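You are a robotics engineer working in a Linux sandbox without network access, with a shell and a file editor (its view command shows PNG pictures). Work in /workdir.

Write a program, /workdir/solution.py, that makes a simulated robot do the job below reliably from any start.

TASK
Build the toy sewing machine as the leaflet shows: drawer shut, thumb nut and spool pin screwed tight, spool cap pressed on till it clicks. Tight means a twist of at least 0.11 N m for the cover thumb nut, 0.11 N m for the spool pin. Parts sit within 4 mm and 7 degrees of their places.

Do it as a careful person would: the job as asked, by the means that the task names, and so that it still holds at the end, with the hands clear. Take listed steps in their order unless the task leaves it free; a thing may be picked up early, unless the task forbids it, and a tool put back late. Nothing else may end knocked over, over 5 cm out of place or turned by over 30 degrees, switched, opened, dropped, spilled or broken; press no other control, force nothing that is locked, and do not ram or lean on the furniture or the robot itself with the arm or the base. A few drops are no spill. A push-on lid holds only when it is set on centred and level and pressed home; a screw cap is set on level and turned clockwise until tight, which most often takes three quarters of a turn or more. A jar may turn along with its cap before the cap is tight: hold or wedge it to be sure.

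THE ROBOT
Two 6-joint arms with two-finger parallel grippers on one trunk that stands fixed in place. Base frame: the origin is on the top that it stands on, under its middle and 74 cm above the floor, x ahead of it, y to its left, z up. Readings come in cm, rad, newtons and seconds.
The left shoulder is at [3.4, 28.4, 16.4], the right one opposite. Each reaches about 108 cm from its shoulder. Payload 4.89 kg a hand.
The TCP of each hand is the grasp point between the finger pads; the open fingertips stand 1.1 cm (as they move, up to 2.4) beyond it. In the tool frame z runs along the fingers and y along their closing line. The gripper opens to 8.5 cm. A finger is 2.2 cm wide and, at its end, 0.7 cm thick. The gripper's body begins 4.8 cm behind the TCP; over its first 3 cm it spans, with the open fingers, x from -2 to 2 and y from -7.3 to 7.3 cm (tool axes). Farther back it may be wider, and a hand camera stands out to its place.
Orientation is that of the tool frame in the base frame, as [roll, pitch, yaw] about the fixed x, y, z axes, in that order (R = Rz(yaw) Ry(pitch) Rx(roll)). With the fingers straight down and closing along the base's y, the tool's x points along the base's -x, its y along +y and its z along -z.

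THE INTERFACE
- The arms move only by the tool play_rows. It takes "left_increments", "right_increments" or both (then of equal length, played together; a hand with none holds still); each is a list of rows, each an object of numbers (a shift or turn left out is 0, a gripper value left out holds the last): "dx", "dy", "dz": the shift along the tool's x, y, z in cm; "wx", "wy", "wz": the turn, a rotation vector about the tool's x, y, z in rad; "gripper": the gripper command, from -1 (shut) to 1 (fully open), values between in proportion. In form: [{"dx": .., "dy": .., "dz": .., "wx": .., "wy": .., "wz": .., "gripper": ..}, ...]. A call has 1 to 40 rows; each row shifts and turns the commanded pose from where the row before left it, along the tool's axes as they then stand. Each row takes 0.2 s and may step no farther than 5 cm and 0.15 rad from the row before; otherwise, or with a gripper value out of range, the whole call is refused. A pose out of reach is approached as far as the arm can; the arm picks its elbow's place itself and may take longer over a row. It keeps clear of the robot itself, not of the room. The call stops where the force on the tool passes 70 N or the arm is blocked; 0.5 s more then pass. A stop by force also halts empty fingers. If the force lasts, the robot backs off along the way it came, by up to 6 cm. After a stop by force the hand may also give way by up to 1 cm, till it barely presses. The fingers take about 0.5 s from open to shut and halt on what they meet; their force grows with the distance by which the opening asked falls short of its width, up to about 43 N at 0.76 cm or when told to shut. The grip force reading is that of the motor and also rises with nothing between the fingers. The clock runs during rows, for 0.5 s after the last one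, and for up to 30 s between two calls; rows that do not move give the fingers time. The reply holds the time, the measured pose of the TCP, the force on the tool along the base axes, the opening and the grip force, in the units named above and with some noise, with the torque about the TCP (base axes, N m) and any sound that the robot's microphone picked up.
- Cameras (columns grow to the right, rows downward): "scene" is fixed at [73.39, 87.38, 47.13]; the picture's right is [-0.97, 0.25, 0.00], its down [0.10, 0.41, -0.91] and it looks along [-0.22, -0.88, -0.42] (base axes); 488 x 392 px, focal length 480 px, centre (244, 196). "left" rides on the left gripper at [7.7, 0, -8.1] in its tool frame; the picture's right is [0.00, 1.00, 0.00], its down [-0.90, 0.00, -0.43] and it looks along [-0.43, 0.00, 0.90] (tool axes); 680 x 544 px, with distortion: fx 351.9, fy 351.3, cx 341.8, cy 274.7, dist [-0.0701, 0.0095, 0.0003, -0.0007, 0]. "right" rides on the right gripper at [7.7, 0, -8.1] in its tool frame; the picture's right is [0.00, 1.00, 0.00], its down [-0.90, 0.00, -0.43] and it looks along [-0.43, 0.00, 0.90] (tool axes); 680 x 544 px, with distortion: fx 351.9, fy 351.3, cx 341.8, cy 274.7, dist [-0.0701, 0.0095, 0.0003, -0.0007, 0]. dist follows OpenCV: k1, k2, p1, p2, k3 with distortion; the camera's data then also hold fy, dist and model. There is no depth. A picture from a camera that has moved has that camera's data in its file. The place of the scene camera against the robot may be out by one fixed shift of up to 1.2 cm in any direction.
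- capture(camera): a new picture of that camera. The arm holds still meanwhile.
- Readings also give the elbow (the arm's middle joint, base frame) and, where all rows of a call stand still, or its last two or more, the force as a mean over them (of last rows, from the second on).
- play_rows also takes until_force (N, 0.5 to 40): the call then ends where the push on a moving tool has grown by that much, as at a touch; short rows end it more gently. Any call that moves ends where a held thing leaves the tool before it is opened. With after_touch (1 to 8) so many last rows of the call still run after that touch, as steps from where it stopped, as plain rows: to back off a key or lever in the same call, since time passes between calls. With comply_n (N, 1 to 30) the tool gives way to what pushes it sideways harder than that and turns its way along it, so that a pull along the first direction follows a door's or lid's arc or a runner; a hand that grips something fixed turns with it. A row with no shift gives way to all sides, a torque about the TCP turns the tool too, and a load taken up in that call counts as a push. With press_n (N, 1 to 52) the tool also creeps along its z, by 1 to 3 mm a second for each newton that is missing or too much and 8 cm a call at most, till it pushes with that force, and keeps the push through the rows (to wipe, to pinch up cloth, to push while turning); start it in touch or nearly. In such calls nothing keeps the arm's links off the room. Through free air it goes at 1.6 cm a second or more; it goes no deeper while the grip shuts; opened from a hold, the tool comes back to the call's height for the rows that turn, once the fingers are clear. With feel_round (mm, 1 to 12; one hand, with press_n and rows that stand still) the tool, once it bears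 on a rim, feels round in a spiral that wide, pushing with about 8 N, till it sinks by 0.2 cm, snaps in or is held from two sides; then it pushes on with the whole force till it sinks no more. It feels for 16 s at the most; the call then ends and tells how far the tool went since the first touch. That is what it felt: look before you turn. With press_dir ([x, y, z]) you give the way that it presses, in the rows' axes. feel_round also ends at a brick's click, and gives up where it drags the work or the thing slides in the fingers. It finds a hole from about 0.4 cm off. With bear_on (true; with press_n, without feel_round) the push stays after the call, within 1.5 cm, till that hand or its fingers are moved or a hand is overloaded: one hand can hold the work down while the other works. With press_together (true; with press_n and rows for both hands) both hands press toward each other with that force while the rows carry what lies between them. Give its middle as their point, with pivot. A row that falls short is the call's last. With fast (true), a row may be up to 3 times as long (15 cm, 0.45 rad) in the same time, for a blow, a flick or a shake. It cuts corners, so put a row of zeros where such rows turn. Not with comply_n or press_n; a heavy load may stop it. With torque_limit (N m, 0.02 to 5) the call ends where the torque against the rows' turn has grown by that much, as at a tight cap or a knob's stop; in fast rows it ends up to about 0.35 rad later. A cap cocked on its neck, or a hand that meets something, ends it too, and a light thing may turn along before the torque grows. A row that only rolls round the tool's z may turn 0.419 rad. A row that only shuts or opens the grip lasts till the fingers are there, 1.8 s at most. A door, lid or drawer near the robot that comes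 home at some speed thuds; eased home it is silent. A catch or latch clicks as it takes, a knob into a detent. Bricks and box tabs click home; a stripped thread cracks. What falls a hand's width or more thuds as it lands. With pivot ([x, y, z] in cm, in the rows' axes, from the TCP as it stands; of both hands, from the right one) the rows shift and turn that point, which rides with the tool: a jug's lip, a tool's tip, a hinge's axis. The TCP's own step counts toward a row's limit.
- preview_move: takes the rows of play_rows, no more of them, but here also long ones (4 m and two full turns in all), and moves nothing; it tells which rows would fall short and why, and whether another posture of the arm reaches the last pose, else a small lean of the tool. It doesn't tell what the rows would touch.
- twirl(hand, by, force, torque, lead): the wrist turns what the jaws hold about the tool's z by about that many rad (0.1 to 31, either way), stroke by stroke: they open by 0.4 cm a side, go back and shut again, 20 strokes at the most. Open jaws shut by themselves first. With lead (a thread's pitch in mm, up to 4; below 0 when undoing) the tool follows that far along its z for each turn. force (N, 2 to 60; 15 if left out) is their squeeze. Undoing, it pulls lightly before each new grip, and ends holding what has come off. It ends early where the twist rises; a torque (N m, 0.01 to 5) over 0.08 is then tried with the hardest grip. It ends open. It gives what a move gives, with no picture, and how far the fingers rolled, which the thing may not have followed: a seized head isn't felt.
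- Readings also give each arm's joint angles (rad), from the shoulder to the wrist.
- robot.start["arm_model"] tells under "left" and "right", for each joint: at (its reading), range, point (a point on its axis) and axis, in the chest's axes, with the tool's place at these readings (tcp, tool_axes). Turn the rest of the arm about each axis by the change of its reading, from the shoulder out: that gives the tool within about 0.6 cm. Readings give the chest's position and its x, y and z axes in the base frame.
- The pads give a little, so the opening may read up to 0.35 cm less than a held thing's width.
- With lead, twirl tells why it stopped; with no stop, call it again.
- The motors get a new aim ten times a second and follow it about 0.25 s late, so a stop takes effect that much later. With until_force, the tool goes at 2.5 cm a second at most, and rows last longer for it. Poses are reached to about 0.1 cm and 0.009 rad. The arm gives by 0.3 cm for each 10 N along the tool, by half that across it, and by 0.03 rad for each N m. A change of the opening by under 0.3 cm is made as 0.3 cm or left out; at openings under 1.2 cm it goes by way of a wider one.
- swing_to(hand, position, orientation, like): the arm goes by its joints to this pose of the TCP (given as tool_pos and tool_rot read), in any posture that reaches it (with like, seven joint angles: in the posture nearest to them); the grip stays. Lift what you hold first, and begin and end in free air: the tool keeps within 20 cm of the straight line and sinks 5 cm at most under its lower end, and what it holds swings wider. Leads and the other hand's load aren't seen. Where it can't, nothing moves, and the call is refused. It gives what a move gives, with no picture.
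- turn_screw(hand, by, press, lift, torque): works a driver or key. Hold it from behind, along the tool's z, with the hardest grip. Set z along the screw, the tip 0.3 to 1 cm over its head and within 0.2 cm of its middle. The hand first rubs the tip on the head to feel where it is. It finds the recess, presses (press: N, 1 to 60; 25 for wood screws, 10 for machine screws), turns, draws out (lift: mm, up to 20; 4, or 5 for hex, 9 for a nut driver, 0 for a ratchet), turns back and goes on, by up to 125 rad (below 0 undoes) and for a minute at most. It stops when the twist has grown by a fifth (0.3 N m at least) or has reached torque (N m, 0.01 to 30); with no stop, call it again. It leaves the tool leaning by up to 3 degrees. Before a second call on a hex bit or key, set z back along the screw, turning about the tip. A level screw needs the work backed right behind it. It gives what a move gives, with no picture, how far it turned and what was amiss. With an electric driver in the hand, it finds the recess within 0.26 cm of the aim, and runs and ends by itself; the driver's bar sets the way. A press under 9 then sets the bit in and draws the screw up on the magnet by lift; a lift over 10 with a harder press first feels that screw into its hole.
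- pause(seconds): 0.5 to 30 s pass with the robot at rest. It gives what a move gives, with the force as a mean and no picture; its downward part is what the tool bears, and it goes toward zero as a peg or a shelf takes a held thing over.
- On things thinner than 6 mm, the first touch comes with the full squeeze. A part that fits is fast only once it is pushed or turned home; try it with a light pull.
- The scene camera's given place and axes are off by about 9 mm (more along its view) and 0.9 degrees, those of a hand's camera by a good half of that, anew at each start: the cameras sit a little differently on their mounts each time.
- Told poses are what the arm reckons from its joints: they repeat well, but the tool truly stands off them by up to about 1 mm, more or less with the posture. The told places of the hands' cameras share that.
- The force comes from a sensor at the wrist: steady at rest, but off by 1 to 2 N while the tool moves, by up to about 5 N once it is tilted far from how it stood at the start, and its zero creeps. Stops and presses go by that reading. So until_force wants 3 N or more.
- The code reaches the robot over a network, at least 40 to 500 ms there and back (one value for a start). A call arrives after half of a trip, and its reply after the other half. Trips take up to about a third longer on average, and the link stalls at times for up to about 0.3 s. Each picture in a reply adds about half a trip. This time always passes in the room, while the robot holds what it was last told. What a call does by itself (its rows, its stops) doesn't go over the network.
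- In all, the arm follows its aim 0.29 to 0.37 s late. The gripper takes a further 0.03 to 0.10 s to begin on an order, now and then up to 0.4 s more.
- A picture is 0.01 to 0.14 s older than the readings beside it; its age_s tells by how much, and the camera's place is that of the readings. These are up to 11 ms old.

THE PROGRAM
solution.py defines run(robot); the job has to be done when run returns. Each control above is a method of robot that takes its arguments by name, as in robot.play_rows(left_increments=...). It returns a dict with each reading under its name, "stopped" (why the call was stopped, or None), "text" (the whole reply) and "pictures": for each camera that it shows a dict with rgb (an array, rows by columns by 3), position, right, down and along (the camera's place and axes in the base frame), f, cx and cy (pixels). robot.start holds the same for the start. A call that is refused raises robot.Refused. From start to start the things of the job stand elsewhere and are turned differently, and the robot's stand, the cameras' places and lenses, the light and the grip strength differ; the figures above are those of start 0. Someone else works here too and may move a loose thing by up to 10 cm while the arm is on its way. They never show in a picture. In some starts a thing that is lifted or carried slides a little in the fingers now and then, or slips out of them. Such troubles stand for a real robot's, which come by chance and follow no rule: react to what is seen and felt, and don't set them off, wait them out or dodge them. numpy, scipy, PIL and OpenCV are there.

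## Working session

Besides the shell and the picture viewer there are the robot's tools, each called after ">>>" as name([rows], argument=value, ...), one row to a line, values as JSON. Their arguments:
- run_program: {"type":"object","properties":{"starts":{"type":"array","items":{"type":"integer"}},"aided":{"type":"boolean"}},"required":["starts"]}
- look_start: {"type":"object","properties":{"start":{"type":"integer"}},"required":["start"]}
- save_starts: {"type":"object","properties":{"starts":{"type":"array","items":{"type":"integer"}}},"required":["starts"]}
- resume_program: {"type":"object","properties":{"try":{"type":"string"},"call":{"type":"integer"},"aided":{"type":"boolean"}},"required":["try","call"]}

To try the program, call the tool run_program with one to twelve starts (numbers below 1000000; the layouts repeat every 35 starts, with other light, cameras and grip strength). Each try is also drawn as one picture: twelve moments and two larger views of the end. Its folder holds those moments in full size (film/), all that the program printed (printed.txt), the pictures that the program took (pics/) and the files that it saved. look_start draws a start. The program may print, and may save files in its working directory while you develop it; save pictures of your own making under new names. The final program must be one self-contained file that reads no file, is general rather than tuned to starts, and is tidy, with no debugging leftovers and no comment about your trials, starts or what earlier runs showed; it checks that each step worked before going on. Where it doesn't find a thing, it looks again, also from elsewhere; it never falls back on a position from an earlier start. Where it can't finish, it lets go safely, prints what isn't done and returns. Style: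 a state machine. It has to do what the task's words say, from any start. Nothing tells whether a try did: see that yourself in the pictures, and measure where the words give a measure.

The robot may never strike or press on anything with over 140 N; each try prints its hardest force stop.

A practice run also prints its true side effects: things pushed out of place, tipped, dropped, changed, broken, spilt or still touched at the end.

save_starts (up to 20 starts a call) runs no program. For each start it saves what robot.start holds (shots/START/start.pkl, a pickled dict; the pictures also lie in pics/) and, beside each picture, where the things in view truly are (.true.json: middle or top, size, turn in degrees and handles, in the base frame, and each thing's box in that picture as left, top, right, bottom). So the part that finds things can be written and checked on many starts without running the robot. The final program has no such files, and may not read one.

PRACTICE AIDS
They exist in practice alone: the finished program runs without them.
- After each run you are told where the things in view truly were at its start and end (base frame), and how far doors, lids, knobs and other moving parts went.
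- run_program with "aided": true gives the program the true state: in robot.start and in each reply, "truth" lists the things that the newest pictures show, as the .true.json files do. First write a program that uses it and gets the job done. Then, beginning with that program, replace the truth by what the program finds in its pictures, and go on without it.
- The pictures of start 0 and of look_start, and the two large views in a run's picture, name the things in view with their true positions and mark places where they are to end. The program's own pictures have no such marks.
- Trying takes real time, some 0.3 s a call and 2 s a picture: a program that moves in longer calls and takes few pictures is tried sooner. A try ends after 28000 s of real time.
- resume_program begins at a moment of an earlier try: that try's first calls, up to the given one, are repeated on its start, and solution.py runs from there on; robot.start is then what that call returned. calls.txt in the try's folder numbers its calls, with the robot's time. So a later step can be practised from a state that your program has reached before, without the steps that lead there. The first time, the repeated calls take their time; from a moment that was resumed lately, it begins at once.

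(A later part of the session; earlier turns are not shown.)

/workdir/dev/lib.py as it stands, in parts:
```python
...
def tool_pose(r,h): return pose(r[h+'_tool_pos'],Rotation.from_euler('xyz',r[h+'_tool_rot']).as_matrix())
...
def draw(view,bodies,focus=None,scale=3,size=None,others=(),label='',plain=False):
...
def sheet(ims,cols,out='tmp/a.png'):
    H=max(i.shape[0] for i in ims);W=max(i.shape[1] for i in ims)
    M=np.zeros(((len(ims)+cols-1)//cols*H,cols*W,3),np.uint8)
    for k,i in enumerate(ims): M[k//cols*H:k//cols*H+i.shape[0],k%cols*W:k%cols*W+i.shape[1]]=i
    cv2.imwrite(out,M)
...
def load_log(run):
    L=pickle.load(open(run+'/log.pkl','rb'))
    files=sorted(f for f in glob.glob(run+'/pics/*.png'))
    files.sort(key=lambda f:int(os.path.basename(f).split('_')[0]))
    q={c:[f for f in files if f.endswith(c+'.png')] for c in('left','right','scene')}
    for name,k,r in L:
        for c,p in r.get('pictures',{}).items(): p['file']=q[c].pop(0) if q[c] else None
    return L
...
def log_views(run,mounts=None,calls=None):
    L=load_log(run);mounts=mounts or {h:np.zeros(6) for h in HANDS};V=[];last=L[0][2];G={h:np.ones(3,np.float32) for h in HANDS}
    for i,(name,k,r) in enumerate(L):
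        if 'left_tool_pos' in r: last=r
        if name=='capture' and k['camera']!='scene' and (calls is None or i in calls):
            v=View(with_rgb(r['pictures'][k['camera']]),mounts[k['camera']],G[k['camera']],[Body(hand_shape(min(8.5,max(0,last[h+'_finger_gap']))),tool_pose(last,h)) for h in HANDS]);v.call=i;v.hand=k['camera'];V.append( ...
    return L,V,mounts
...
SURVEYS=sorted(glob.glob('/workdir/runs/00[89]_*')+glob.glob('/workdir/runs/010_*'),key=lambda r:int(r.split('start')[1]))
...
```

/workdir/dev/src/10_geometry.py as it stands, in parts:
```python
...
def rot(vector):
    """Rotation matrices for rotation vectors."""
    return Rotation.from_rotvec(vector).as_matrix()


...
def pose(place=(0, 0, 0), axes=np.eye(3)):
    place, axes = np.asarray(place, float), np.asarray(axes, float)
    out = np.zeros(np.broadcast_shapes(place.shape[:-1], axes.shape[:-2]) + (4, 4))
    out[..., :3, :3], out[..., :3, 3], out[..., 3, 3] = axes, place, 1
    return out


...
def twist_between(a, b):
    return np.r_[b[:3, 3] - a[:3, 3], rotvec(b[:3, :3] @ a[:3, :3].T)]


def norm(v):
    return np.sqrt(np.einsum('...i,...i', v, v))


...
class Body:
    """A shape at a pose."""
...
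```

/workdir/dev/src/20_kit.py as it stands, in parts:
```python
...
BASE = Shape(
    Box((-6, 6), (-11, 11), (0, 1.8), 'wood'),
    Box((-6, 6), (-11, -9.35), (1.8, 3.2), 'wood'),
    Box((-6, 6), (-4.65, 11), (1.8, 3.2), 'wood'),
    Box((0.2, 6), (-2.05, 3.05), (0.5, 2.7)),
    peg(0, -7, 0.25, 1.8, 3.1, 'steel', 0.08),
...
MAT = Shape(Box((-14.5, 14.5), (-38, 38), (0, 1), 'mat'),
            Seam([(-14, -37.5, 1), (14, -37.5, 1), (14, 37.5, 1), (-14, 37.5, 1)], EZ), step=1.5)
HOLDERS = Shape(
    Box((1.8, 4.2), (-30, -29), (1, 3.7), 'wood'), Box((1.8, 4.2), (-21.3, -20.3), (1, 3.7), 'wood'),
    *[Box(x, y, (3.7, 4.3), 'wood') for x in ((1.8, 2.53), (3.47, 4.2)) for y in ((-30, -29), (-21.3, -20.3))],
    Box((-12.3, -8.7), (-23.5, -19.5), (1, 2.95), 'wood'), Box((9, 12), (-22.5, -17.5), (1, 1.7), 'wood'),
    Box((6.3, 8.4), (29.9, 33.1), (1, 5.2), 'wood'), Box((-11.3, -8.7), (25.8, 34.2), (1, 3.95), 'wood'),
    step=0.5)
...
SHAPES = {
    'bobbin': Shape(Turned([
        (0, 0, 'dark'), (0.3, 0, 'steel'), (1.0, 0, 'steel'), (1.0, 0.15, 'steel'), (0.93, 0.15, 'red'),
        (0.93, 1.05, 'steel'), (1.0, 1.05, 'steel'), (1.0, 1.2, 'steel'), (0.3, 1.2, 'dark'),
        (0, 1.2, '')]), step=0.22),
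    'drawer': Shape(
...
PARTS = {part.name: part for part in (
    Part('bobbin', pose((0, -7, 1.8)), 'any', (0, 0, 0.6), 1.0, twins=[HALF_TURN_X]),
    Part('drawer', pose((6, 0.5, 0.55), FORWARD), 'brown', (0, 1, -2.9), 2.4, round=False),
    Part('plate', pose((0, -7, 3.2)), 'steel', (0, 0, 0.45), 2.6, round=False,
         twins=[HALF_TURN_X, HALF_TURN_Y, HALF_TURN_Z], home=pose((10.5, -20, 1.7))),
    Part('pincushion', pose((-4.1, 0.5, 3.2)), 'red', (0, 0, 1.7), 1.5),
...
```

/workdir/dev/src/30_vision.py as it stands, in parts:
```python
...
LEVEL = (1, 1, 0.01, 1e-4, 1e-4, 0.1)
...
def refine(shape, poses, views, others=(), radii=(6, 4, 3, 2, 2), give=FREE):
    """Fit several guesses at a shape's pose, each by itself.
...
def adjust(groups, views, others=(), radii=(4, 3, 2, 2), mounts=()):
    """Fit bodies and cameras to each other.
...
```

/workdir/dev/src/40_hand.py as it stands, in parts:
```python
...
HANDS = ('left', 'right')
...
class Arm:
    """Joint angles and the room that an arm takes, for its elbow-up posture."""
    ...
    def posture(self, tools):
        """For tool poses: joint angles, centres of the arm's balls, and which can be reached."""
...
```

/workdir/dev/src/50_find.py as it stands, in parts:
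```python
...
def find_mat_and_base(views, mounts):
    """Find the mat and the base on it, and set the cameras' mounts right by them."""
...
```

```bash
cd /workdir && cat dev/lib.py dev/dims.py dev/x_close.py dev/mk.sh dev/shim.py
```

```text
import os;os.environ["OMP_NUM_THREADS"]=os.environ["OPENBLAS_NUM_THREADS"]="1"
import glob,os,sys,pickle,time,json
_d=os.path.dirname(os.path.abspath(__file__))
for _f in sorted(glob.glob(_d+'/src/*.py')): exec(compile(open(_f).read(),_f,'exec'))
np.set_printoptions(precision=3,suppress=True,linewidth=170)
def tool_pose(r,h): return pose(r[h+'_tool_pos'],Rotation.from_euler('xyz',r[h+'_tool_rot']).as_matrix())
def load_views(run,mounts=None):
    L=pickle.load(open(run+'/log.pkl','rb'))
    mounts=mounts or {h:np.zeros(6) for h in('left','right')}
    V=[]
    for l in L:
        r=l['prev']
        V.append(View(l['pic'],mounts.get(l['cam'],np.zeros(6)),np.ones(3,np.float32),[Body(hand_shape(r[h+'_finger_gap']),tool_pose(r,h)) for h in('left','right')]))
    return L,V,mounts
def draw(view,bodies,focus=None,scale=3,size=None,others=(),label='',plain=False):
    im=np.ascontiguousarray(view.rgb[:,:,::-1])
    x0=y0=0
    if focus is not None:
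        px=view.project(focus.skin)[0];c=(px.min(0)+px.max(0))/2;r=min(np.ptp(px,axis=0).max()/2*1.15+8,340)
        x0,y0=int(c[0]-r),int(c[1]-r);n=int(2*r)
        im=cv2.warpAffine(im,np.float32([[1,0,-x0],[0,1,-y0]]),(n,n))
        if size: scale=size/n
    im=cv2.resize(im,None,fx=scale,fy=scale,interpolation=cv2.INTER_CUBIC)
    for b in ([] if plain else bodies):
        m=match_edges(view,b.shape,b.pose[None],2,[o for o in list(bodies)+list(others) if o is not b])
        for p,q in zip((view.project(m.point)[0]-[x0,y0]+0.5)*scale-0.5,m.support()):
            cv2.circle(im,(int(round(p[0])),int(round(p[1]))),1 if scale>1.4 else 0,(0,255,0) if q>0.3 else (255,0,255),-1)
    cv2.putText(im,label,(3,13),0,0.45,(0,0,0),3);cv2.putText(im,label,(3,13),0,0.45,(0,255,255),1)
    return im
def sheet(ims,cols,out='tmp/a.png'):
    H=max(i.shape[0] for i in ims);W=max(i.shape[1] for i in ims)
    M=np.zeros(((len(ims)+cols-1)//cols*H,cols*W,3),np.uint8)
    for k,i in enumerate(ims): M[k//cols*H:k//cols*H+i.shape[0],k%cols*W:k%cols*W+i.shape[1]]=i
    cv2.imwrite(out,M)
def centred(shape,c,R=np.eye(3)): return pose(c,R)@pose(-shape.centre)
def yawR(d): return rot(EZ*np.radians(d))
def load_log(run):
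    L=pickle.load(open(run+'/log.pkl','rb'))
    files=sorted(f for f in glob.glob(run+'/pics/*.png'))
    files.sort(key=lambda f:int(os.path.basename(f).split('_')[0]))
    q={c:[f for f in files if f.endswith(c+'.png')] for c in('left','right','scene')}
    for name,k,r in L:
        for c,p in r.get('pictures',{}).items(): p['file']=q[c].pop(0) if q[c] else None
    return L
def with_rgb(p): return dict(p,rgb=np.ascontiguousarray(cv2.imread(p['file'])[:,:,::-1]))
def log_views(run,mounts=None,calls=None):
    L=load_log(run);mounts=mounts or {h:np.zeros(6) for h in HANDS};V=[];last=L[0][2];G={h:np.ones(3,np.float32) for h in HANDS}
    for i,(name,k,r) in enumerate(L):
        if 'left_tool_pos' in r: last=r
        if name=='capture' and k['camera']!='scene' and (calls is None or i in calls):
            v=View(with_rgb(r['pictures'][k['camera']]),mounts[k['camera']],G[k['camera']],[Body(hand_shape(min(8.5,max(0,last[h+'_finger_gap']))),tool_pose(last,h)) for h in HANDS]);v.call=i;v.hand=k['camera'];V.append(v)
    return L,V,mounts
def dbg(*a): print(*[f'{x:.3f}' if isinstance(x,(float,np.floating)) else x for x in a])
def dbg_keep(*a): pass
def ortho(view,frame,xr,yr,res):
    xs=np.arange(xr[0],xr[1],res);ys=np.arange(yr[0],yr[1],res)
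    P=put(frame,grid(xs,ys,[0.]))
    px,ok=view.project(P);im=sample(view.rgb,px);im[~ok]=0
    return np.ascontiguousarray(im.reshape(len(xs),len(ys),3)[:,:,::-1])
def gridded(im,xr,yr,res,step=1,lab=1):
    im=im.copy()
    for x in np.arange(np.ceil(xr[0]/step)*step,xr[1],step):
        for y in np.arange(np.ceil(yr[0]/step)*step,yr[1],step):
            cv2.circle(im,(int(round((y-yr[0])/res)),int(round((x-xr[0])/res))),1,(255,120,0),-1)
            if x<xr[0]+step and abs(y/lab-round(y/lab))<1e-6: cv2.putText(im,f'{y:g}',(int((y-yr[0])/res)-6,im.shape[0]-3),0,0.35,(255,0,0),1)
        if abs(x/lab-round(x/lab))<1e-6: cv2.putText(im,f'{x:g}',(0,int((x-xr[0])/res)+4),0,0.35,(255,0,0),1)
    return im
TRUE={'toy drawer':'drawer','toy bobbin':'bobbin','toy needle plate':'plate','toy thimble':'thimble','toy pincushion':'pincushion','toy pillar':'pillar','tension knob':'knob','toy arm':'arm','handwheel shaft':'shaft','top cover':'cover','needle bar':'needle bar','presser bar':'presser bar','toy spool':'spool','cover thumb nut':'nut','spool pin':'pin','spool cap':'cap','toy machine bed':'base'}
def truths(L,lo=0,hi=10**9):
    T={}
    for n,k,r in L[lo:hi]:
        for t in r.get('truth') or []: T[TRUE.get(t['name'],t['name'])]=t
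    return T
SURVEYS=sorted(glob.glob('/workdir/runs/00[89]_*')+glob.glob('/workdir/runs/010_*'),key=lambda r:int(r.split('start')[1]))
def pmap(f,items):
    import multiprocessing as mp
    with mp.get_context('fork').Pool(2) as p:
        for r in p.imap(f,items): yield r
cv2.setNumThreads(1)
from lib import *
def fit_dims(build,p0,instances,iters=(3,2,2,2),prior=0.15,give=FREE,mount_free=False,quiet=False):
    """instances: [pose, views, others]; poses are updated in place"""
    names=list(p0);p=np.array([p0[n] for n in names],float);ini=p.copy()
    for radius in iters:
        mk=lambda q:build(**dict(zip(names,q)))
        S=mk(p);Ss=[mk(p+1e-3*e) for e in np.eye(len(p))]
        N=np.eye(len(p))/prior**2;g=-(p-ini)/prior**2;back=[]
        for inst in instances:
            P,views,others=inst[:3];gv=inst[3] if len(inst)>3 else give
            A=np.zeros((len(p)+6,)*2);b=np.zeros(len(p)+6);A[:6,:6]=np.diag(np.array(gv)**-2.)*radius**2
            for v in (views() if callable(views) else views):
                m=match_edges(v,S,P[None],radius,others)
                if not len(m.point): continue
                eye=put(inv(P),v.pose[None,:3,3]);cols=[]
                for s in Ss:
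                    _,idx,pt,_=s.outline(eye);T=np.full((max(idx.max(),m.sample.max())+1,3),np.nan);T[idx]=put(P,pt)
                    d=np.nan_to_num(T[m.sample]-m.point)/1e-3;d[norm(d)>4]=0
                    cols.append(dot(d,m.slope))
                J=np.c_[m.rows(P[:3,3]),np.array(cols).T];w=weights(m,radius)/(0.6*radius)**2
                A+=(J.T*w)@J;b+=(J.T*w)@m.offset
            Ai=np.linalg.inv(A[:6,:6]);N+=A[6:,6:]-A[6:,:6]@Ai@A[:6,6:];g+=b[6:]-A[6:,:6]@Ai@b[:6];back.append((Ai,A[:6,6:],b[:6]))
        d=np.linalg.solve(N,g);p+=d
        for inst,(Ai,B,b) in zip(instances,back): inst[0]=nudged(inst[0],Ai@(b-B@d))
    sd=np.sqrt(np.diag(np.linalg.inv(N)))
    if not quiet: print('  '.join(f'{n} {a:g}>{b:.3f}({s*1000:.0f})' for n,a,b,s in zip(names,ini,p,sd)))
    return dict(zip(names,p)),mk(p)
def survey(run):
    m,tr,mat,base,lf=pickle.load(open(run+'/static.pkl','rb'))
    L,V,m=log_views(run,m)
    for v,t in zip(V,tr): v.trim=t
    return L,V,Body(MAT,mat),Body(BASE,base),Body(LEAFLET,lf)
SURVEY = [(52, 31, 30, -1.57), (46, 6, 30, -0.5), (42, 31, 30, 0.3), (50, 31, 30, 1.57), (62, 29, 30, 2.6), (60, 7, 30, 2.55), (47, 26, 33, 2.9, -0.3)]
def run(robot):
    rig = Rig(robot); room = Room(rig); V = []
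    K = min(KNOWN, key=lambda k: norm(np.array(k['tool']) - robot.start['left_tool_pos']))
    for h in HANDS: room.go(h, stance(h, 48, 28, 40))
    for h in HANDS:
        for s in SURVEY:
            room.go(h, stance(h, *s), 0); V.append(rig.look(h))
        room.park(h)
    mat, base = find_mat_and_base(V, list(rig.mounts.values()))
    room.bodies.update(mat=mat, base=base, holders=Body(HOLDERS, mat.pose), leaflet=find_leaflet(V, mat)[0], cloth=Body(Shape(Box((-28, -5), (-66, -42), (0, 10), 'yellow'), step=3), mat.pose))
    for n in PARTS: room.bodies[n] = Body(SHAPES[n], np.array(K[n]))
    idx = {}
    for h in HANDS:
        eyes = []
        for i in range(4):
            for v in room.look(thinned(base.skin, 2.5), eyes, [h], (16, 24), (0.5, 1.2)): eyes.append(v.pose[:3, 3]); idx.setdefault('base', []).append(len(_LOG.log) - 1)
    for n in sorted(PARTS, key=lambda n: room.bodies[n].centre[1]):
        eyes = []; b = room.bodies[n]
        for i in range(4):
            for v in room.look(thinned(b.skin, b.shape.reach / 3), eyes, ['left' if b.centre[1] > 0 else 'right'], (9 + b.shape.reach / 2, 17 + b.shape.reach / 2), (0.35, 1.0)):
                eyes.append(v.pose[:3, 3]); idx.setdefault(n, []).append(len(_LOG.log) - 1); dbg(n, eyes[-1] - b.centre)
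    dbg_keep('idx', idx)
#!/bin/bash
# mk.sh [extra files]: development build
cd /workdir && cat dev/src/*.py "$@" dev/shim.py > solution.py && python3 -m py_compile solution.py && wc -l solution.py


# ---- development shim
import pickle as _pickle, time as _time, traceback as _tb
_run = run
def _strip(r):
    r = dict(r)
    r['pictures'] = {c: {k: v for k, v in p.items() if k != 'rgb'} for c, p in (r.get('pictures') or {}).items()}
    return r
class _Logger:
    def __init__(s, robot):
        s._r = robot; s.start = robot.start; s.Refused = robot.Refused; s.log = [('start', {}, _strip(robot.start))]
    def __getattr__(s, name):
        def f(**k):
            try:
                r = getattr(s._r, name)(**k)
            except s.Refused as e:
                s.log.append((name, k, {'refused': str(e)})); raise
            s.log.append((name, k, _strip(r)))
            return r
        return f
def run(robot):
    global _LOG
    _LOG = _Logger(robot)
    try:
        _run(_LOG)
    except Exception:
        print(_tb.format_exc()[-1500:])
    finally:
        _pickle.dump(_LOG.log, open('log.pkl', 'wb'))
        if _NOTES: open('notes.txt', 'w').write('\n'.join(_NOTES))
        if _KEPT: _pickle.dump(_KEPT, open('kept.pkl', 'wb'))
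        print('calls', len(_LOG.log), 'cpu', round(_time.process_time()))
_NOTES = []; _KEPT = []
np.set_printoptions(precision=3, suppress=True, linewidth=200)
def dbg(*a):
    _NOTES.append(f'[{len(_LOG.log) - 1} {_time.process_time():.0f}s] ' + ' '.join(f'{x:.3f}' if isinstance(x, (float, np.floating)) else str(x) for x in a))
def dbg_keep(tag, data):
    _KEPT.append((len(_LOG.log) - 1, tag, _pickle.loads(_pickle.dumps(data))))
```

```bash
cd /workdir && cat dev/src/45_colour.py dev/src/50_find.py dev/fake.py; ls runs/011_start3; cat runs/011_start3/notes.txt | head -20
```

```text
# -------------------------------------------------------------------- colours

def likeness(tints, paint):
    """How well tints go with a paint, 0 to 1."""
    pale, deep, scatter = (np.float32(v) for v in TINTS[paint])
    way = deep - pale
    miss = tints - pale - np.clip((tints - pale) @ way / (way @ way), 0, 1)[..., None] * way
    return np.exp(-0.5 * dot(miss, miss) / scatter ** 2)


def shades(rgb):
    """Tint and log brightness."""
    logs = np.log(rgb + np.float32(10))
    return np.stack([logs[..., 0] - logs[..., 1], logs[..., 1] - logs[..., 2], logs.mean(-1)], -1)


class Colours:
    """What differs from the mat and the table in a view, at half its size."""

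    def __init__(self, view, mat):
        self.view, self.eye = view, view.pose[:3, 3]
        rgb = cv2.pyrDown(view.rgb).astype(np.float32)
        pixels = 2.0 * grid(*map(np.arange, rgb.shape[:2]))[:, None, ::-1]
        flat = cv2.undistortPoints((pixels - view.middle) / view.focal, np.eye(3), np.array(view.lens, float))
        rays = unit(np.c_[flat[:, 0], np.ones(len(flat))]) @ view.pose[:3, :3].T
        self.ground = self.eye + rays * (self.eye[2] - 0.5) / np.maximum(-rays[:, 2:], 0.02)
        self.size = rgb.shape[:2]
        beyond = (np.abs(put(inv(mat.pose), self.ground)) - MAT.hi)[:, :2].max(1).reshape(self.size)
        self.open = ~self.covered(view.screens, 0.5)
        on_mat, on_table = self.open & (beyond < -1.2), self.open & (beyond > 0.8)
        grey = rgb[on_mat & (rgb.max(2) < 250) & (np.abs(shades(rgb)[..., :2]).max(2) < 0.25)]
        if len(grey) > 5000:
            view.grey[:] = np.median(grey / (grey.mean(1, keepdims=True) + 1), 0)
        rgb /= view.grey
        shade = shades(rgb)
        self.tints = np.ascontiguousarray(shade[..., :2])
        self.like = {paint: likeness(self.tints, paint) for paint in PAINTS}
        self.odd = 1 - np.max([self.like[paint] for paint in ('mat', 'wood', 'pink')], 0)
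        self.plain = on_mat | on_table
        strange = []
        for zone, paint in ((on_mat, 'mat'), (on_table, 'wood')):
            near, wide = (shade - self._usual(rgb, zone * self.like[paint], span) for span in (5.5, 13))
            apart = np.dstack([near / np.float32([0.12, 0.16, 0.2]), np.maximum(wide[..., 2], 0) / 0.08])
            strange.append(1 - self.like[paint] ** 0.3 * np.exp(-0.5 * dot(apart, apart)))
            self.odd[zone] = strange[-1][zone]
        rim = ~self.plain
        self.odd[rim] = (np.minimum(*strange) * (1 - self.like['pink']))[rim]

    def _usual(self, rgb, weight, span):
        """The ground's shade about each pixel, over a span in cm."""
        scale = min(25 / (span * self.view.focal[0] / 2 / self.eye[2]), 1)
        small = cv2.resize(np.dstack([rgb * weight[..., None], weight]) + np.float32(1e-6), None,
                           fx=scale, fy=scale, interpolation=cv2.INTER_AREA)
        small += 0.1 * cv2.blur(small, (25, 25)) + 0.001 * small.mean((0, 1))
        middle = cv2.medianBlur(np.uint8(np.clip(small[..., :3] / small[..., 3:] / 1.2, 0, 255)), 25)
        return shades(cv2.resize(middle * np.float32(1.2), self.size[::-1]))

    def covered(self, bodies, grown):
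        coarse = self.ground.reshape(*self.size, 3)[::2, ::2]
        mask = np.any([body.hides(coarse.reshape(-1, 3), self.eye, grown) for body in bodies], 0)
        return cv2.pyrUp(np.float32(mask).reshape(coarse.shape[:2]), dstsize=self.size[::-1]) > 0.3

    def evidence(self, known):
        """How much each pixel counts: not where a known body explains it."""
        weight = np.where(self.plain, 1, np.maximum(self.odd, 0.3)) * self.open
        for body in known:
            mask = self.covered([body], 0.25)
            own = [self.like[PAINTS[p]][mask] ** 0.2 for p in set(body.shape.paints)]
            weight[mask] *= 0 if body.shape is LEAFLET else (1 - np.max(own, 0)) * self.odd[mask]
        return weight.astype(np.float32)


class Volume:
    """For each paint, how well the views agree that a spot lies in a thing of that paint."""

    STEP = 0.4

    def __init__(self, views, known, paints, lo, hi):
        self.lo = np.array(lo, np.float32)
        axes = [np.arange(a, b, self.STEP) for a, b in zip(lo, hi)]
        self.size = nx, ny, nz = [len(a) for a in axes]
        coarse = grid(*[a[0] + 2 * self.STEP * np.arange(len(a) // 2 + 1) for a in axes[:2]], axes[2])
        totals = np.zeros((len(paints) + 1, nx, ny * nz), np.float32)
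        for view in views:
            colours = view.colours
            weight = colours.evidence(known)
            pixels, inside = view.project(coarse)
            maps = [cv2.pyrUp(np.float32(np.where(inside, p / 2, -1e5)).reshape(nx // 2 + 1, -1, nz))
                    [:nx, :ny].reshape(nx, -1) for p in pixels.T]
            images = [weight * colours.odd * (1 + colours.like.get(p, 1)) / 2 for p in paints] + [weight]
            for total, image in zip(totals, images):
                total += cv2.remap(np.float32(image), *maps, cv2.INTER_LINEAR)
        self.of = {p: (total / (totals[-1] + 0.8)).reshape(self.size) ** 2 for p, total in zip(paints, totals)}
        self.seen = totals[-1].reshape(self.size)[..., 0] > 0.8
        self.plan = grid(*axes[:2], [0]).reshape(nx, ny, 3)

    def patches(self, mask, width):
        """The portions of a mask over the plan that are at least so wide."""
        disc = cv2.getStructuringElement(cv2.MORPH_ELLIPSE, [int(width / self.STEP) | 1] * 2)
        return cv2.morphologyEx(np.uint8(mask), cv2.MORPH_OPEN, disc) > 0

    def at(self, paint, points):
        cells = np.moveaxis(((points - self.lo) / self.STEP + 0.5).astype(int), -1, 0)
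        return self.of[paint].ravel()[np.ravel_multi_index(cells, self.size, mode='clip')]

    def peaks(self, paint, radius, allowed, count):
        """The middles of the most distinct blobs of a paint."""
        inner, outer = (cv2.GaussianBlur(self.of[paint], (0, 0), k * radius / self.STEP) for k in (0.55, 1.9))
        blob = ndimage.uniform_filter1d(inner - 1.1 * outer, 3, axis=2)
        plan, found = blob.max(2) * allowed, []
        while len(found) < count and plan.max() > 0.01:
            i, j = np.unravel_index(plan.argmax(), plan.shape)
            found.append(self.lo + self.STEP * np.array([i, j, blob[i, j].argmax()]))
            cv2.circle(plan, (int(j), int(i)), int((1.2 + radius) / self.STEP), 0, -1)
        return found

    def guesses(self, part, place, mat):
        """Unlike poses in which a part fills the blob at a place: lying flat, leaning, or raised."""
        dice, shape = np.random.default_rng(0), part.shape
        some = np.linspace(0, len(shape.skin) - 1, 100).astype(int)
        skin, normals = shape.skin[some] - part.heart, shape.normals[some]
        probes = np.vstack([skin - 0.1 * normals, skin + 0.7 * normals]).astype(np.float32)

        def fill(frames, raised):
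            points = put(frames.astype(np.float32), probes)
            sunk = (ground(mat, points[:, :100]) - points[:, :100, 2]).max(1) + 0.12
            lift = np.maximum(sunk, 0) if raised else sunk
            frames[:, 2, 3] += lift
            points[..., 2] += lift[:, None]
            values = self.at(part.paint, points)
            return values[:, :100].mean(1) - 0.6 * values[:, 100:].mean(1)

        found = []
        for leaning, raised, count in ((0, False, 10), (1, False, 10), (1, True, 4)):
            axes = rot(dice.uniform(0, 7, (72, 1)) * EZ) @ np.tile(SQUARE_TURNS, (3, 1, 1))
            give = np.r_[[part.girth] * 3, leaning, leaning, 1]
            frames = nudged(pose(place, axes), dice.normal(0, 0.3, (72, 6)) * give)
            score = fill(frames, raised)
            for size in np.geomspace(0.5, 0.03, 70):
                tried = nudged(frames, dice.normal(0, size, (72, 6)) * give)
                new = fill(tried, raised)
                frames[new > score], score = tried[new > score], np.maximum(new, score)
            found.append(part.distinct(frames[np.argsort(-score)] @ pose(-part.heart), count))
        return np.vstack(found)


def ground(mat, points):
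    """The height of the mat or the table under points."""
    local = np.abs((points - mat.pose[:3, 3]) @ mat.pose[:3, :2])
    return MAT.hi[2] * ((local[..., 0] < MAT.hi[0]) & (local[..., 1] < MAT.hi[1]))


def paint_support(shape, poses, views, others=()):
    """For each pose, how well the pictures' colours go with the shape's paints."""
    some = np.linspace(0, len(shape.skin) - 1, 150).astype(int)
    normals = shape.normals[some] @ np.swapaxes(poses[:, :3, :3], 1, 2)
    points = put(poses, shape.skin[some])
    total, count = np.zeros((2, len(poses)))
    for view in views:
        facing = dot(normals, unit(view.pose[:3, 3] - points))
        weight = facing * (facing > 0.35) * view.sees(points.reshape(-1, 3), others).reshape(facing.shape)
        tints = shades(sample(view.rgb, view.project(points)[0]) / view.grey)[..., :2]
        for paint in set(shape.paints[some]):
            own = shape.paints[some] == paint
            total += (likeness(tints[:, own], PAINTS[paint]) ** 0.2 * weight[:, own]).sum(1)
        count += weight.sum(1)
    return total / (count + 1)


# ------------------------------------------------------------ finding things

def yellowness(views, points):
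    """How yellow points look on average; wood is yellow, the mat and paper are not."""
    total, count = np.zeros((2, len(points)))
    for view in views:
        seen = view.sees(points)
        _, green, blue = np.log(sample(view.rgb, view.project(points[seen])[0]) + 12.0).T
        total[seen] += np.clip(green - blue, -0.05, 0.3)
        count[seen] += 1
    return (total + 0.02) / (count + 0.1)


def find_oblong(image, corner, step, size, yaws, rim=3.0):
    """The level pose of the oblong that stands out most from its rim in a plan of the table."""
    half = int((np.hypot(*size) / 2 + 1.5 * rim) / step)
    cells = grid(*[np.arange(-half, half + 1) * step] * 2, [0])
    best = -np.inf, None
    for yaw in yaws:
        out = (np.abs(cells @ rot(EZ * yaw))[:, :2] - np.array(size) / 2).max(1).reshape(2 * half + 1, -1)
        kernel = np.clip(-out / step, -1, 1) * (out < rim) * (out > -2 * rim)
        kernel = np.where(kernel > 0, kernel / kernel[kernel > 0].sum(), kernel / -kernel[kernel < 0].sum())
        score = cv2.filter2D(image, -1, kernel, borderType=cv2.BORDER_REPLICATE)
        if score.max() > best[0]:
            cell = np.unravel_index(score.argmax(), score.shape)
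            best = score.max(), pose(corner + step * np.r_[cell, 0], rot(EZ * yaw))
    return best[1]


def find_mat_and_base(views, mounts):
    """Find the mat and the base on it, and set the cameras' mounts right by them."""
    xs, ys = spread(15, 85, 0.5), spread(-65, 65, 0.5)
    plan = [yellowness(views, grid(xs, ys, [z])).reshape(len(xs), -1) for z in (1, 3.2)]
    mat = Body(MAT, find_oblong(-plan[0], [xs[0], ys[0], 0], 0.5, (29, 76), spread(-0.6, 0.6, 0.015)))
    on_mat = mat.distance(grid(xs, ys, [1]), 3).reshape(len(xs), -1) < 0.5
    place = find_oblong(np.where(on_mat, plan[1], np.median(plan[1][on_mat])), [xs[0], ys[0], 1], 0.5,
                        (12.5, 22.5), spread(-1.56, 1.56, 0.04))
    base = Body(Shape(Box((-6, 6), (-11, 11), (0, 3.2), 'wood'), step=0.7), place)
    adjust([([mat], LEVEL), ([base], LEVEL)], views, radii=(20, 16, 13, 10, 8, 6), mounts=mounts)
    either = base.pose @ pose(axes=rot([0 * EZ, np.pi * EZ]))
    base = Body(BASE, either[np.argmax(edge_support(BASE, either, views, blur=2)[0])])
    adjust([([mat], LEVEL), ([base], LEVEL)], views, radii=(6, 4, 3, 2, 2), mounts=mounts)
    return mat, base


def find_leaflet(views, mat):
    """Find the leaflet by its lower edge, which stands on the table behind the mat."""
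    xs, ys = spread(-45, -15, 0.5), spread(-50, 50, 0.5)
    plan = yellowness(views, put(mat.pose, grid(xs, ys, [0.5]))).reshape(len(xs), -1)
    plan[-2:] = np.percentile(plan, 80)
    white = np.percentile(plan, 80) - np.pad(plan, ((0, 10), (0, 0)), 'edge')
    guesses = grid(spread(-35, -14.5, 0.5), spread(-25, 25, 0.5), spread(-0.36, 0.36, 0.03))
    probes = np.vstack([grid([-1], spread(-20, 20, 2), [1]), grid([1], spread(-20, 20, 2), [-1]),
                        grid([-1, -2, -3], [-20, 20], [1]), grid([-1, -2, -3], [-23, 23], [-1])])
    x, y, yaw = guesses.T[..., None]
    x, y = (x + probes[:, 0] * np.cos(yaw) - probes[:, 1] * np.sin(yaw),
            y + probes[:, 0] * np.sin(yaw) + probes[:, 1] * np.cos(yaw))
    score = ndimage.map_coordinates(white, [2 * (x - xs[0]), 2 * (y - ys[0])], order=1) @ probes[:, 2]
    best = guesses[np.argsort(-score)[:40:5]]
    poses = mat.pose @ pose(best * [1, 1, 0], rot(best * EZ)) @ LEAFLET_LEAN
    poses, support, _ = refine(LEAFLET, poses, views, radii=(14, 10, 7, 5, 3, 2), give=LEVEL)
    return Body(LEAFLET, poses[np.argmax(support)]), support.max()


def best_views(views, place, count):
    """The views that show a place from nearest."""
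    showing = [v for v in views if v.sees(place[None])[0]]
    return sorted(showing, key=lambda v: norm(v.pose[:3, 3] - place))[:count]


def best_fit(part, poses, views, others, reach=0.5, rounds=2):
    """The best pose that guesses and their lookalikes lead to, and its score from 0 to 1."""
    kept = poses[:0]
    for _ in range(rounds):
        poses = np.vstack([kept, hunt(part.shape, poses, views, others, reach)])
        poses, edges, seen = refine(part.shape, poses, views, others, (4, 3, 2))
        score = edges * paint_support(part.shape, poses, views, others)
        order = np.argsort(-(score - 0.45 * score.max()) * seen)
        kept = part.distinct(poses[order], 2)
        poses = np.vstack([kept[0] @ part.lookalikes, kept[1:]])
        if score.max() < 0.13:
            break
    return kept[0], score[order[0]]


"""kinematic stand-in for the robot: replays a survey's pictures, then repeats the last"""
import sys;sys.path.insert(0,'dev')
from lib import *
class Fake:
    class Refused(Exception): pass
    def __init__(s,run):
        s.L=load_log(run);s.start=s.L[0][2];s.r=dict(s.start);s.pics={h:[r['pictures'][h] for n,k,r in s.L if n=='capture' and k['camera']==h] for h in HANDS};s.rows=0
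    def capture(s,camera):
        p=s.pics[camera].pop(0) if len(s.pics[camera])>1 else s.pics[camera][0]
        return {'pictures':{camera:with_rgb(p)}}
    def play_rows(s,**k):
        for h in HANDS:
            T=tool_pose(s.r,h)
            for r in k.get(h+'_increments',[]):
                d=np.array([r.get(a,0) for a in('dx','dy','dz','wx','wy','wz')],float);assert norm(d[:3])<=5 and norm(d[3:])<=.15
                T=T@pose(d[:3],rot(d[3:]));s.rows+=1
            s.r=dict(s.r);s.r[h+'_tool_pos']=T[:3,3];s.r[h+'_tool_rot']=Rotation.from_matrix(T[:3,:3]).as_euler('xyz')
        return s.r
if __name__=='__main__':
    sys.path.insert(0,'/workdir');import solution
    F=Fake(SURVEYS[int(sys.argv[1])]);os.chdir('tmp');solution.run(F);print(F.rows*0.2)
calls.txt
film
film.png
kept.pkl
log.pkl
notes.txt
pics
printed.txt
solution.py
[51 8s] drawer [-5.218 -4.274  8.649]
[53 8s] drawer [3.703 7.064 8.616]
[55 8s] drawer [ 6.465 -4.545 11.007]
[57 8s] drawer [-7.376  5.817  7.006]
[59 9s] arm [12.852  0.59  11.029]
[61 9s] arm [-9.096  7.237 15.661]
[62 9s] look: the right hand fell short: None
[64 9s] arm [-1.107 -9.665 14.094]
[66 9s] arm [  9.11  -11.929  12.304]
[68 9s] cover [-6.625 -5.475 12.167]
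[70 9s] cover [ 9.008  5.294 11.081]
[72 10s] cover [-7.718 12.182  8.034]
[74 10s] cover [  6.615 -10.529  11.07 ]
[76 10s] shaft [ 2.939 11.962 10.695]
[78 10s] shaft [-10.886   1.213  10.359]
[80 10s] shaft [11.48  -2.157  6.455]
[82 10s] shaft [-6.823 14.234  5.215]
[84 10s] plate [-5.759  4.189  9.318]
[86 10s] plate [ 4.135 -6.133  9.885]
[88 11s] plate [5.112 4.65  8.778]
```

View /workdir/runs/011_start12/film.png

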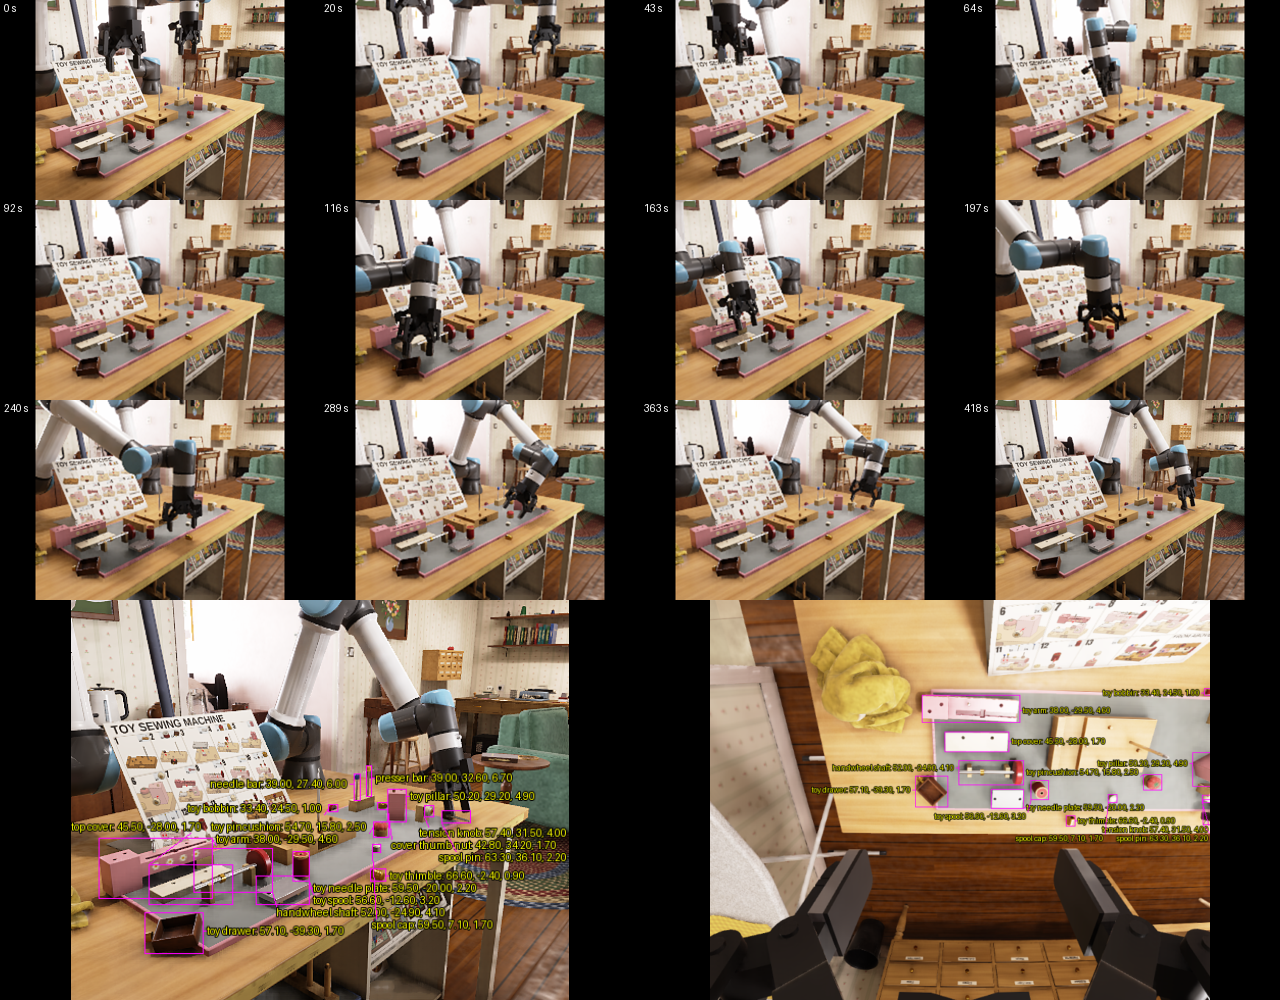

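```bash
cd /workdir && grep -h "look:" runs/011_*/notes.txt; cat > tmp/t7.py <<'E'
import sys;sys.path.insert(0,'dev')
from lib import *
for run in sorted(glob.glob('runs/011_*')):
    L=load_log(run);last=L[0][2]
    arms={h:Arm(last['arm_model'][h],last['chest position']) for h in HANDS}
    errs=[]
    for i,(n,k,r) in enumerate(L):
        if n=='play_rows':
            for h in HANDS:
                if h+'_increments' in k:
                    T=tool_pose(last,h);Ts=[]
                    for q in k[h+'_increments']:
                        d=np.array([q.get(a,0) for a in('dx','dy','dz','wx','wy','wz')],float);T=T@pose(d[:3],rot(d[3:]));Ts.append(T)
                    e=twist_between(T,tool_pose(r,h));errs.append([norm(e[:3]),norm(e[3:])])
                    if norm(e[:3])>0.3 or norm(e[3:])>0.02:
                        print(run,i,h,e,'\n',r['text'][:200],'\n',arms[h].posture(np.array(Ts))[0][-6:],r[h+'_joint angles'])
        if 'left_tool_pos' in r: last=r
    print(np.percentile(errs,[50,90,97],axis=0))
E
python3 tmp/t7.py
```

```text
[168 19s] look: no clear way for the left hand
[62 9s] look: the right hand fell short: None
[[0.068 0.004]
 [0.113 0.007]
 [0.169 0.009]]
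[[0.064 0.005]
 [0.115 0.007]
 [0.176 0.009]]
[[0.072 0.005]
 [0.132 0.008]
 [0.154 0.009]]
runs/011_start3 62 right [-0.158  1.347 -0.237 -0.197  0.176 -0.431] 
 time: 133.3
left_tool_pos: [40.16, 30.98, 51.98]
left_tool_rot: [-3.14, -0.007, 3.138]
left_wrist_force: [0.1, -0.8, 0.0]
left_moment: [0.1, 0.04, -0.01]
left_finger_gap: 8.53
left_grasp_force: 0.1
le 
 [[-0.818 -0.73   2.539  1.52   1.235 -2.15 ]
 [-0.866 -0.695  2.528  1.477  1.218 -2.334]
 [-0.908 -0.654  2.516  1.438  1.205 -2.513]
 [-0.908 -0.654  2.516  1.438  1.205 -2.513]
 [-0.908 -0.654  2.516  1.438  1.205 -2.513]
 [-0.908 -0.654  2.516  1.438  1.205 -2.513]] [-0.71, -0.78, 0.0, 2.56, 1.62, 1.281, -1.796]
[[0.066 0.005]
 [0.113 0.007]
 [0.141 0.009]]
```

```bash
cd /workdir && cat > tmp/t8.py <<'E'
import sys;sys.path.insert(0,'dev')
from lib import *
L=load_log('runs/011_start3');print(L[62][2]['text'][300:]);last=L[60][2];h='right'
arms={h:Arm(L[0][2]['arm_model'][h],last['chest position']) for h in HANDS}
T=tool_pose(last,h);Ts=[]
for q in L[62][1]['right_increments']:
    d=np.array([q.get(a,0) for a in('dx','dy','dz','wx','wy','wz')],float);T=T@pose(d[:3],rot(d[3:]));Ts.append(T)
Ts=np.array(Ts);print(np.c_[Ts[:,:3,3],arms[h].posture(Ts)[0]]);print(last['time'],len(Ts)*.2)
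E
python3 tmp/t8.py
cat > dev/close.py <<'E'
from dims import *
CLOSE=['runs/011_start3','runs/011_start12','runs/011_start21','runs/011_start22']
def close(run,names=None):
    f=run+'/close.pkl';idx=[d for _,t,d in pickle.load(open(run+'/kept.pkl','rb')) if t=='idx'][0]
    if not os.path.exists(f):
        L,V,m=log_views(run,calls=range(max(idx['base'])+1))
        mat,base=find_mat_and_base(V[:14],list(m.values()))
        print(run,'survey',m,base.pose[:3,3])
        adjust([([mat],LEVEL),([base],LEVEL)],V,mounts=list(m.values()),radii=(5,4,3,2,2))
        print(run,'close ',m,base.pose[:3,3])
        P=pickle.load(open(SURVEYS[int(run.split('start')[1])]+'/parts.pkl','rb'))
        pickle.dump((m,mat.pose,base.pose,P),open(f,'wb'))
    m,mat,base,P=pickle.load(open(f,'rb'))
    L,V,m=log_views(run,m,calls=[c for n in (names or idx) for c in idx[n]])
    B={n:Body(SHAPES[n],P[n]) for n in PARTS};B.update(mat=Body(MAT,mat),base=Body(BASE,base),holders=Body(HOLDERS,mat))
    return {n:[v for v in V if v.call in idx[n]] for n in (names or idx)},B,m
def rest(B,*n): return [b for k,b in B.items() if k not in n]
E
python3 - <<'E'
import sys;sys.path.insert(0,'/workdir/dev')
from close import *
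os.chdir('/workdir')
P=pickle.load(open(SURVEYS[3]+'/parts.pkl','rb'));print(type(P['cap']))
for run in CLOSE: close(run,['cap'])
E
```

```text
ight_tool_pos: [30.3, -36.13, 13.93]
right_tool_rot: [3.042, 0.316, -2.096]
right_wrist_force: [0.4, -0.4, 0.6]
right_moment: [0.02, 0.02, 0.02]
right_finger_gap: 8.53
right_grasp_force: 0.2
right_joint angles: [-0.71, -0.78, 0.0, 2.56, 1.62, 1.281, -1.796]
right_elbow: [-16.2, -22.01, 46.6]
right hand out of reach, approached as far as the arm can: row 12 (row 12: the arm would meet the robot's body; short by 0.3 cm and 0.122 rad)
right joints allow a turn about the tool's z of: [4.712, -1.222]
chest position: [-0.01, 0.0, 16.41]
chest axes: [[1.0, 0.0, 0.0], [0.0, 1.0, 0.0], [0.0, 0.0, 1.0]]
[[ 29.769 -32.486  13.554   0.111  -0.575   2.574   2.093   1.847   0.273]
 [ 29.818 -32.843  13.598   0.033  -0.619   2.583   2.075   1.78    0.074]
 [ 29.868 -33.199  13.641  -0.05   -0.661   2.589   2.047   1.712  -0.127]
 [ 29.917 -33.556  13.685  -0.136  -0.7     2.593   2.011   1.645  -0.33 ]
 [ 29.966 -33.912  13.729  -0.224  -0.734   2.595   1.966   1.579  -0.535]
 [ 30.015 -34.269  13.773  -0.312  -0.762   2.594   1.915   1.516  -0.742]
 [ 30.065 -34.625  13.817  -0.399  -0.783   2.591   1.858   1.457  -0.95 ]
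 [ 30.114 -34.982  13.86   -0.483  -0.796   2.585   1.798   1.404  -1.157]
 [ 30.163 -35.338  13.904  -0.562  -0.8     2.578   1.738   1.358  -1.363]
 [ 30.212 -35.695  13.948  -0.636  -0.795   2.57    1.678   1.318  -1.566]
 [ 30.262 -36.051  13.992  -0.704  -0.781   2.56    1.621   1.284  -1.766]
 [ 30.311 -36.408  14.036  -0.764  -0.759   2.55    1.569   1.257  -1.96 ]
 [ 30.36  -36.764  14.079  -0.818  -0.73    2.539   1.52    1.235  -2.15 ]
 [ 30.409 -37.121  14.123  -0.866  -0.695   2.528   1.477   1.218  -2.334]
 [ 30.458 -37.477  14.167  -0.908  -0.654   2.516   1.438   1.205  -2.513]
 [ 30.458 -37.477  14.167  -0.908  -0.654   2.516   1.438   1.205  -2.513]
 [ 30.458 -37.477  14.167  -0.908  -0.654   2.516   1.438   1.205  -2.513]
 [ 30.458 -37.477  14.167  -0.908  -0.654   2.516   1.438   1.205  -2.513]]
129.9 3.6
<class 'numpy.ndarray'>
runs/011_start3 survey {'left': array([ 0.121, -0.545, -0.375,  0.002,  0.007,  0.004]), 'right': array([ 0.186, -0.285,  0.272,  0.003,  0.003, -0.008])} [45.514 -4.998  1.037]
runs/011_start3 close  {'left': array([ 0.143, -0.502, -0.367,  0.003,  0.007,  0.003]), 'right': array([ 0.148, -0.279,  0.301,  0.004,  0.003, -0.008])} [45.51  -4.992  1.069]
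runs/011_start12 survey {'left': array([ 0.064,  0.661,  0.113,  0.003, -0.001,  0.002]), 'right': array([ 0.145, -0.014, -0.127, -0.005, -0.004,  0.003])} [45.467  0.014  1.036]
runs/011_start12 close  {'left': array([ 0.09 ,  0.693,  0.089,  0.003, -0.001,  0.001]), 'right': array([ 0.092, -0.026, -0.118, -0.005, -0.004,  0.003])} [45.475  0.006  1.069]
runs/011_start21 survey {'left': array([ 0.466, -0.123, -0.092, -0.008,  0.004,  0.003]), 'right': array([ 0.21 ,  0.031, -0.233,  0.003, -0.   , -0.004])} [45.494  9.979  1.031]
runs/011_start21 close  {'left': array([ 0.454, -0.086, -0.089, -0.006,  0.004,  0.003]), 'right': array([ 0.18 ,  0.047, -0.186,  0.004, -0.   , -0.003])} [45.502  9.994  1.062]
runs/011_start22 survey {'left': array([-0.05 , -0.309,  0.596,  0.004, -0.003, -0.003]), 'right': array([ 0.147, -0.056, -1.096,  0.002, -0.003, -0.001])} [45.442 -5.039  1.034]
runs/011_start22 close  {'left': array([-0.036, -0.248,  0.618,  0.006, -0.003, -0.003]), 'right': array([ 0.136, -0.063, -1.076,  0.002, -0.003, -0.001])} [45.458 -5.022  1.065]
```

```bash
cd /workdir && cat >> tmp/t8.py <<'E'
a=arms[h];print(a.foot,a.offsets,a.upper,a.fore,a.hand,a.wrist,a.limits.T)
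print(a.posture(Ts[10:12])[1][1])
E
python3 tmp/t8.py | tail -40
cat > tmp/t9.py <<'E'
import sys;sys.path.insert(0,'dev')
from close import *
names=sys.argv[2:];ims={n:[] for n in names}
for k in sys.argv[1].strip('p'):
    run=CLOSE[int(k)]
    VV,B,m=close(run,names)
    for n in names:
        b=B[n];V=VV[n];P,s,_=refine(b.shape,b.pose[None],V,rest(B,n),(8,6,4,3,2,2));print(run,n,s,twist_between(b.pose,P[0]));b.pose=P[0]
        ims[n]+=[draw(v,[b],b,size=230,others=rest(B,n),plain='p' in sys.argv[1]) for v in V]
sheet(sum(ims.values(),[]),8)
E
python3 tmp/t9.py 12p cap pincushion thimble bobbin nut
```

```text
 [ 30.458 -37.477  14.167  -0.908  -0.654   2.516   1.438   1.205  -2.513]]
129.9 3.6
[ 5.99 42.   16.41] [-13.8    -0.698 -13.404] 42.503095163933814 39.204868320146154 24.204715000000004 9.99492229928652 [[-2.907 -1.598  0.35  -0.2    0.3   -2.994]
 [ 2.907  1.895  2.6    3.1    2.842  2.994]]
[[ 15.541 -32.039  16.41 ]
 [ 13.194 -29.789  19.835]
 [ 10.847 -27.538  23.26 ]
 [  8.5   -25.288  26.685]
 [  6.153 -23.038  30.11 ]
 [  3.806 -20.788  33.535]
 [  1.459 -18.537  36.96 ]
 [ -0.888 -16.287  40.385]
 [ -3.234 -14.037  43.81 ]
 [ -5.581 -11.786  47.235]
 [ -4.626 -10.79   47.235]
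 [ -9.638 -16.017  47.235]
 [-14.649 -21.244  47.235]
 [-14.649 -21.244  47.235]
 [-11.58  -24.186  46.286]
 [ -8.511 -27.128  45.338]
 [ -5.443 -30.071  44.389]
 [ -2.374 -33.013  43.44 ]
 [  0.695 -35.956  42.491]
 [  3.764 -38.898  41.542]
 [  6.832 -41.84   40.593]
 [  9.901 -44.783  39.644]
 [ 12.97  -47.725  38.695]
 [ 11.559 -49.197  38.695]
 [ 14.961 -45.649  38.695]
 [ 18.362 -42.102  38.695]
 [ 21.763 -38.554  38.695]
 [ 20.355 -37.204  39.135]
 [ 23.17  -39.903  38.256]
 [ 25.986 -42.603  37.376]
 [ 28.801 -45.302  36.496]
 [ 28.676 -46.037  38.352]
 [ 28.863 -44.935  35.568]
 [ 29.05  -43.832  32.784]
 [ 29.238 -42.73   30.001]
 [ 29.425 -41.627  27.217]]
runs/011_start12 cap [0.62] [ 0.022 -0.007  0.057 -0.005 -0.013  0.   ]
runs/011_start12 pincushion [0.385] [-0.007 -0.01  -0.011 -0.004  0.002  0.   ]
runs/011_start12 thimble [0.402] [-0.008 -0.01   0.067  0.001  0.033  0.003]
runs/011_start12 bobbin [0.438] [ 0.008 -0.044  0.082 -0.001  0.037  0.008]
runs/011_start12 nut [0.544] [ 0.024 -0.015  0.077  0.027 -0.031  0.   ]
runs/011_start21 cap [0.666] [-0.004  0.016  0.07   0.007 -0.011  0.   ]
runs/011_start21 pincushion [0.426] [ 0.01  -0.029  0.073  0.    -0.036  0.015]
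runs/011_start21 thimble [0.384] [-0.027 -0.084 -0.115 -0.069  0.03   0.   ]
runs/011_start21 bobbin [0.423] [ 0.01   0.     0.105  0.021  0.026 -0.   ]
runs/011_start21 nut [0.511] [ 0.031 -0.009 -0.001  0.033 -0.027 -0.   ]
```

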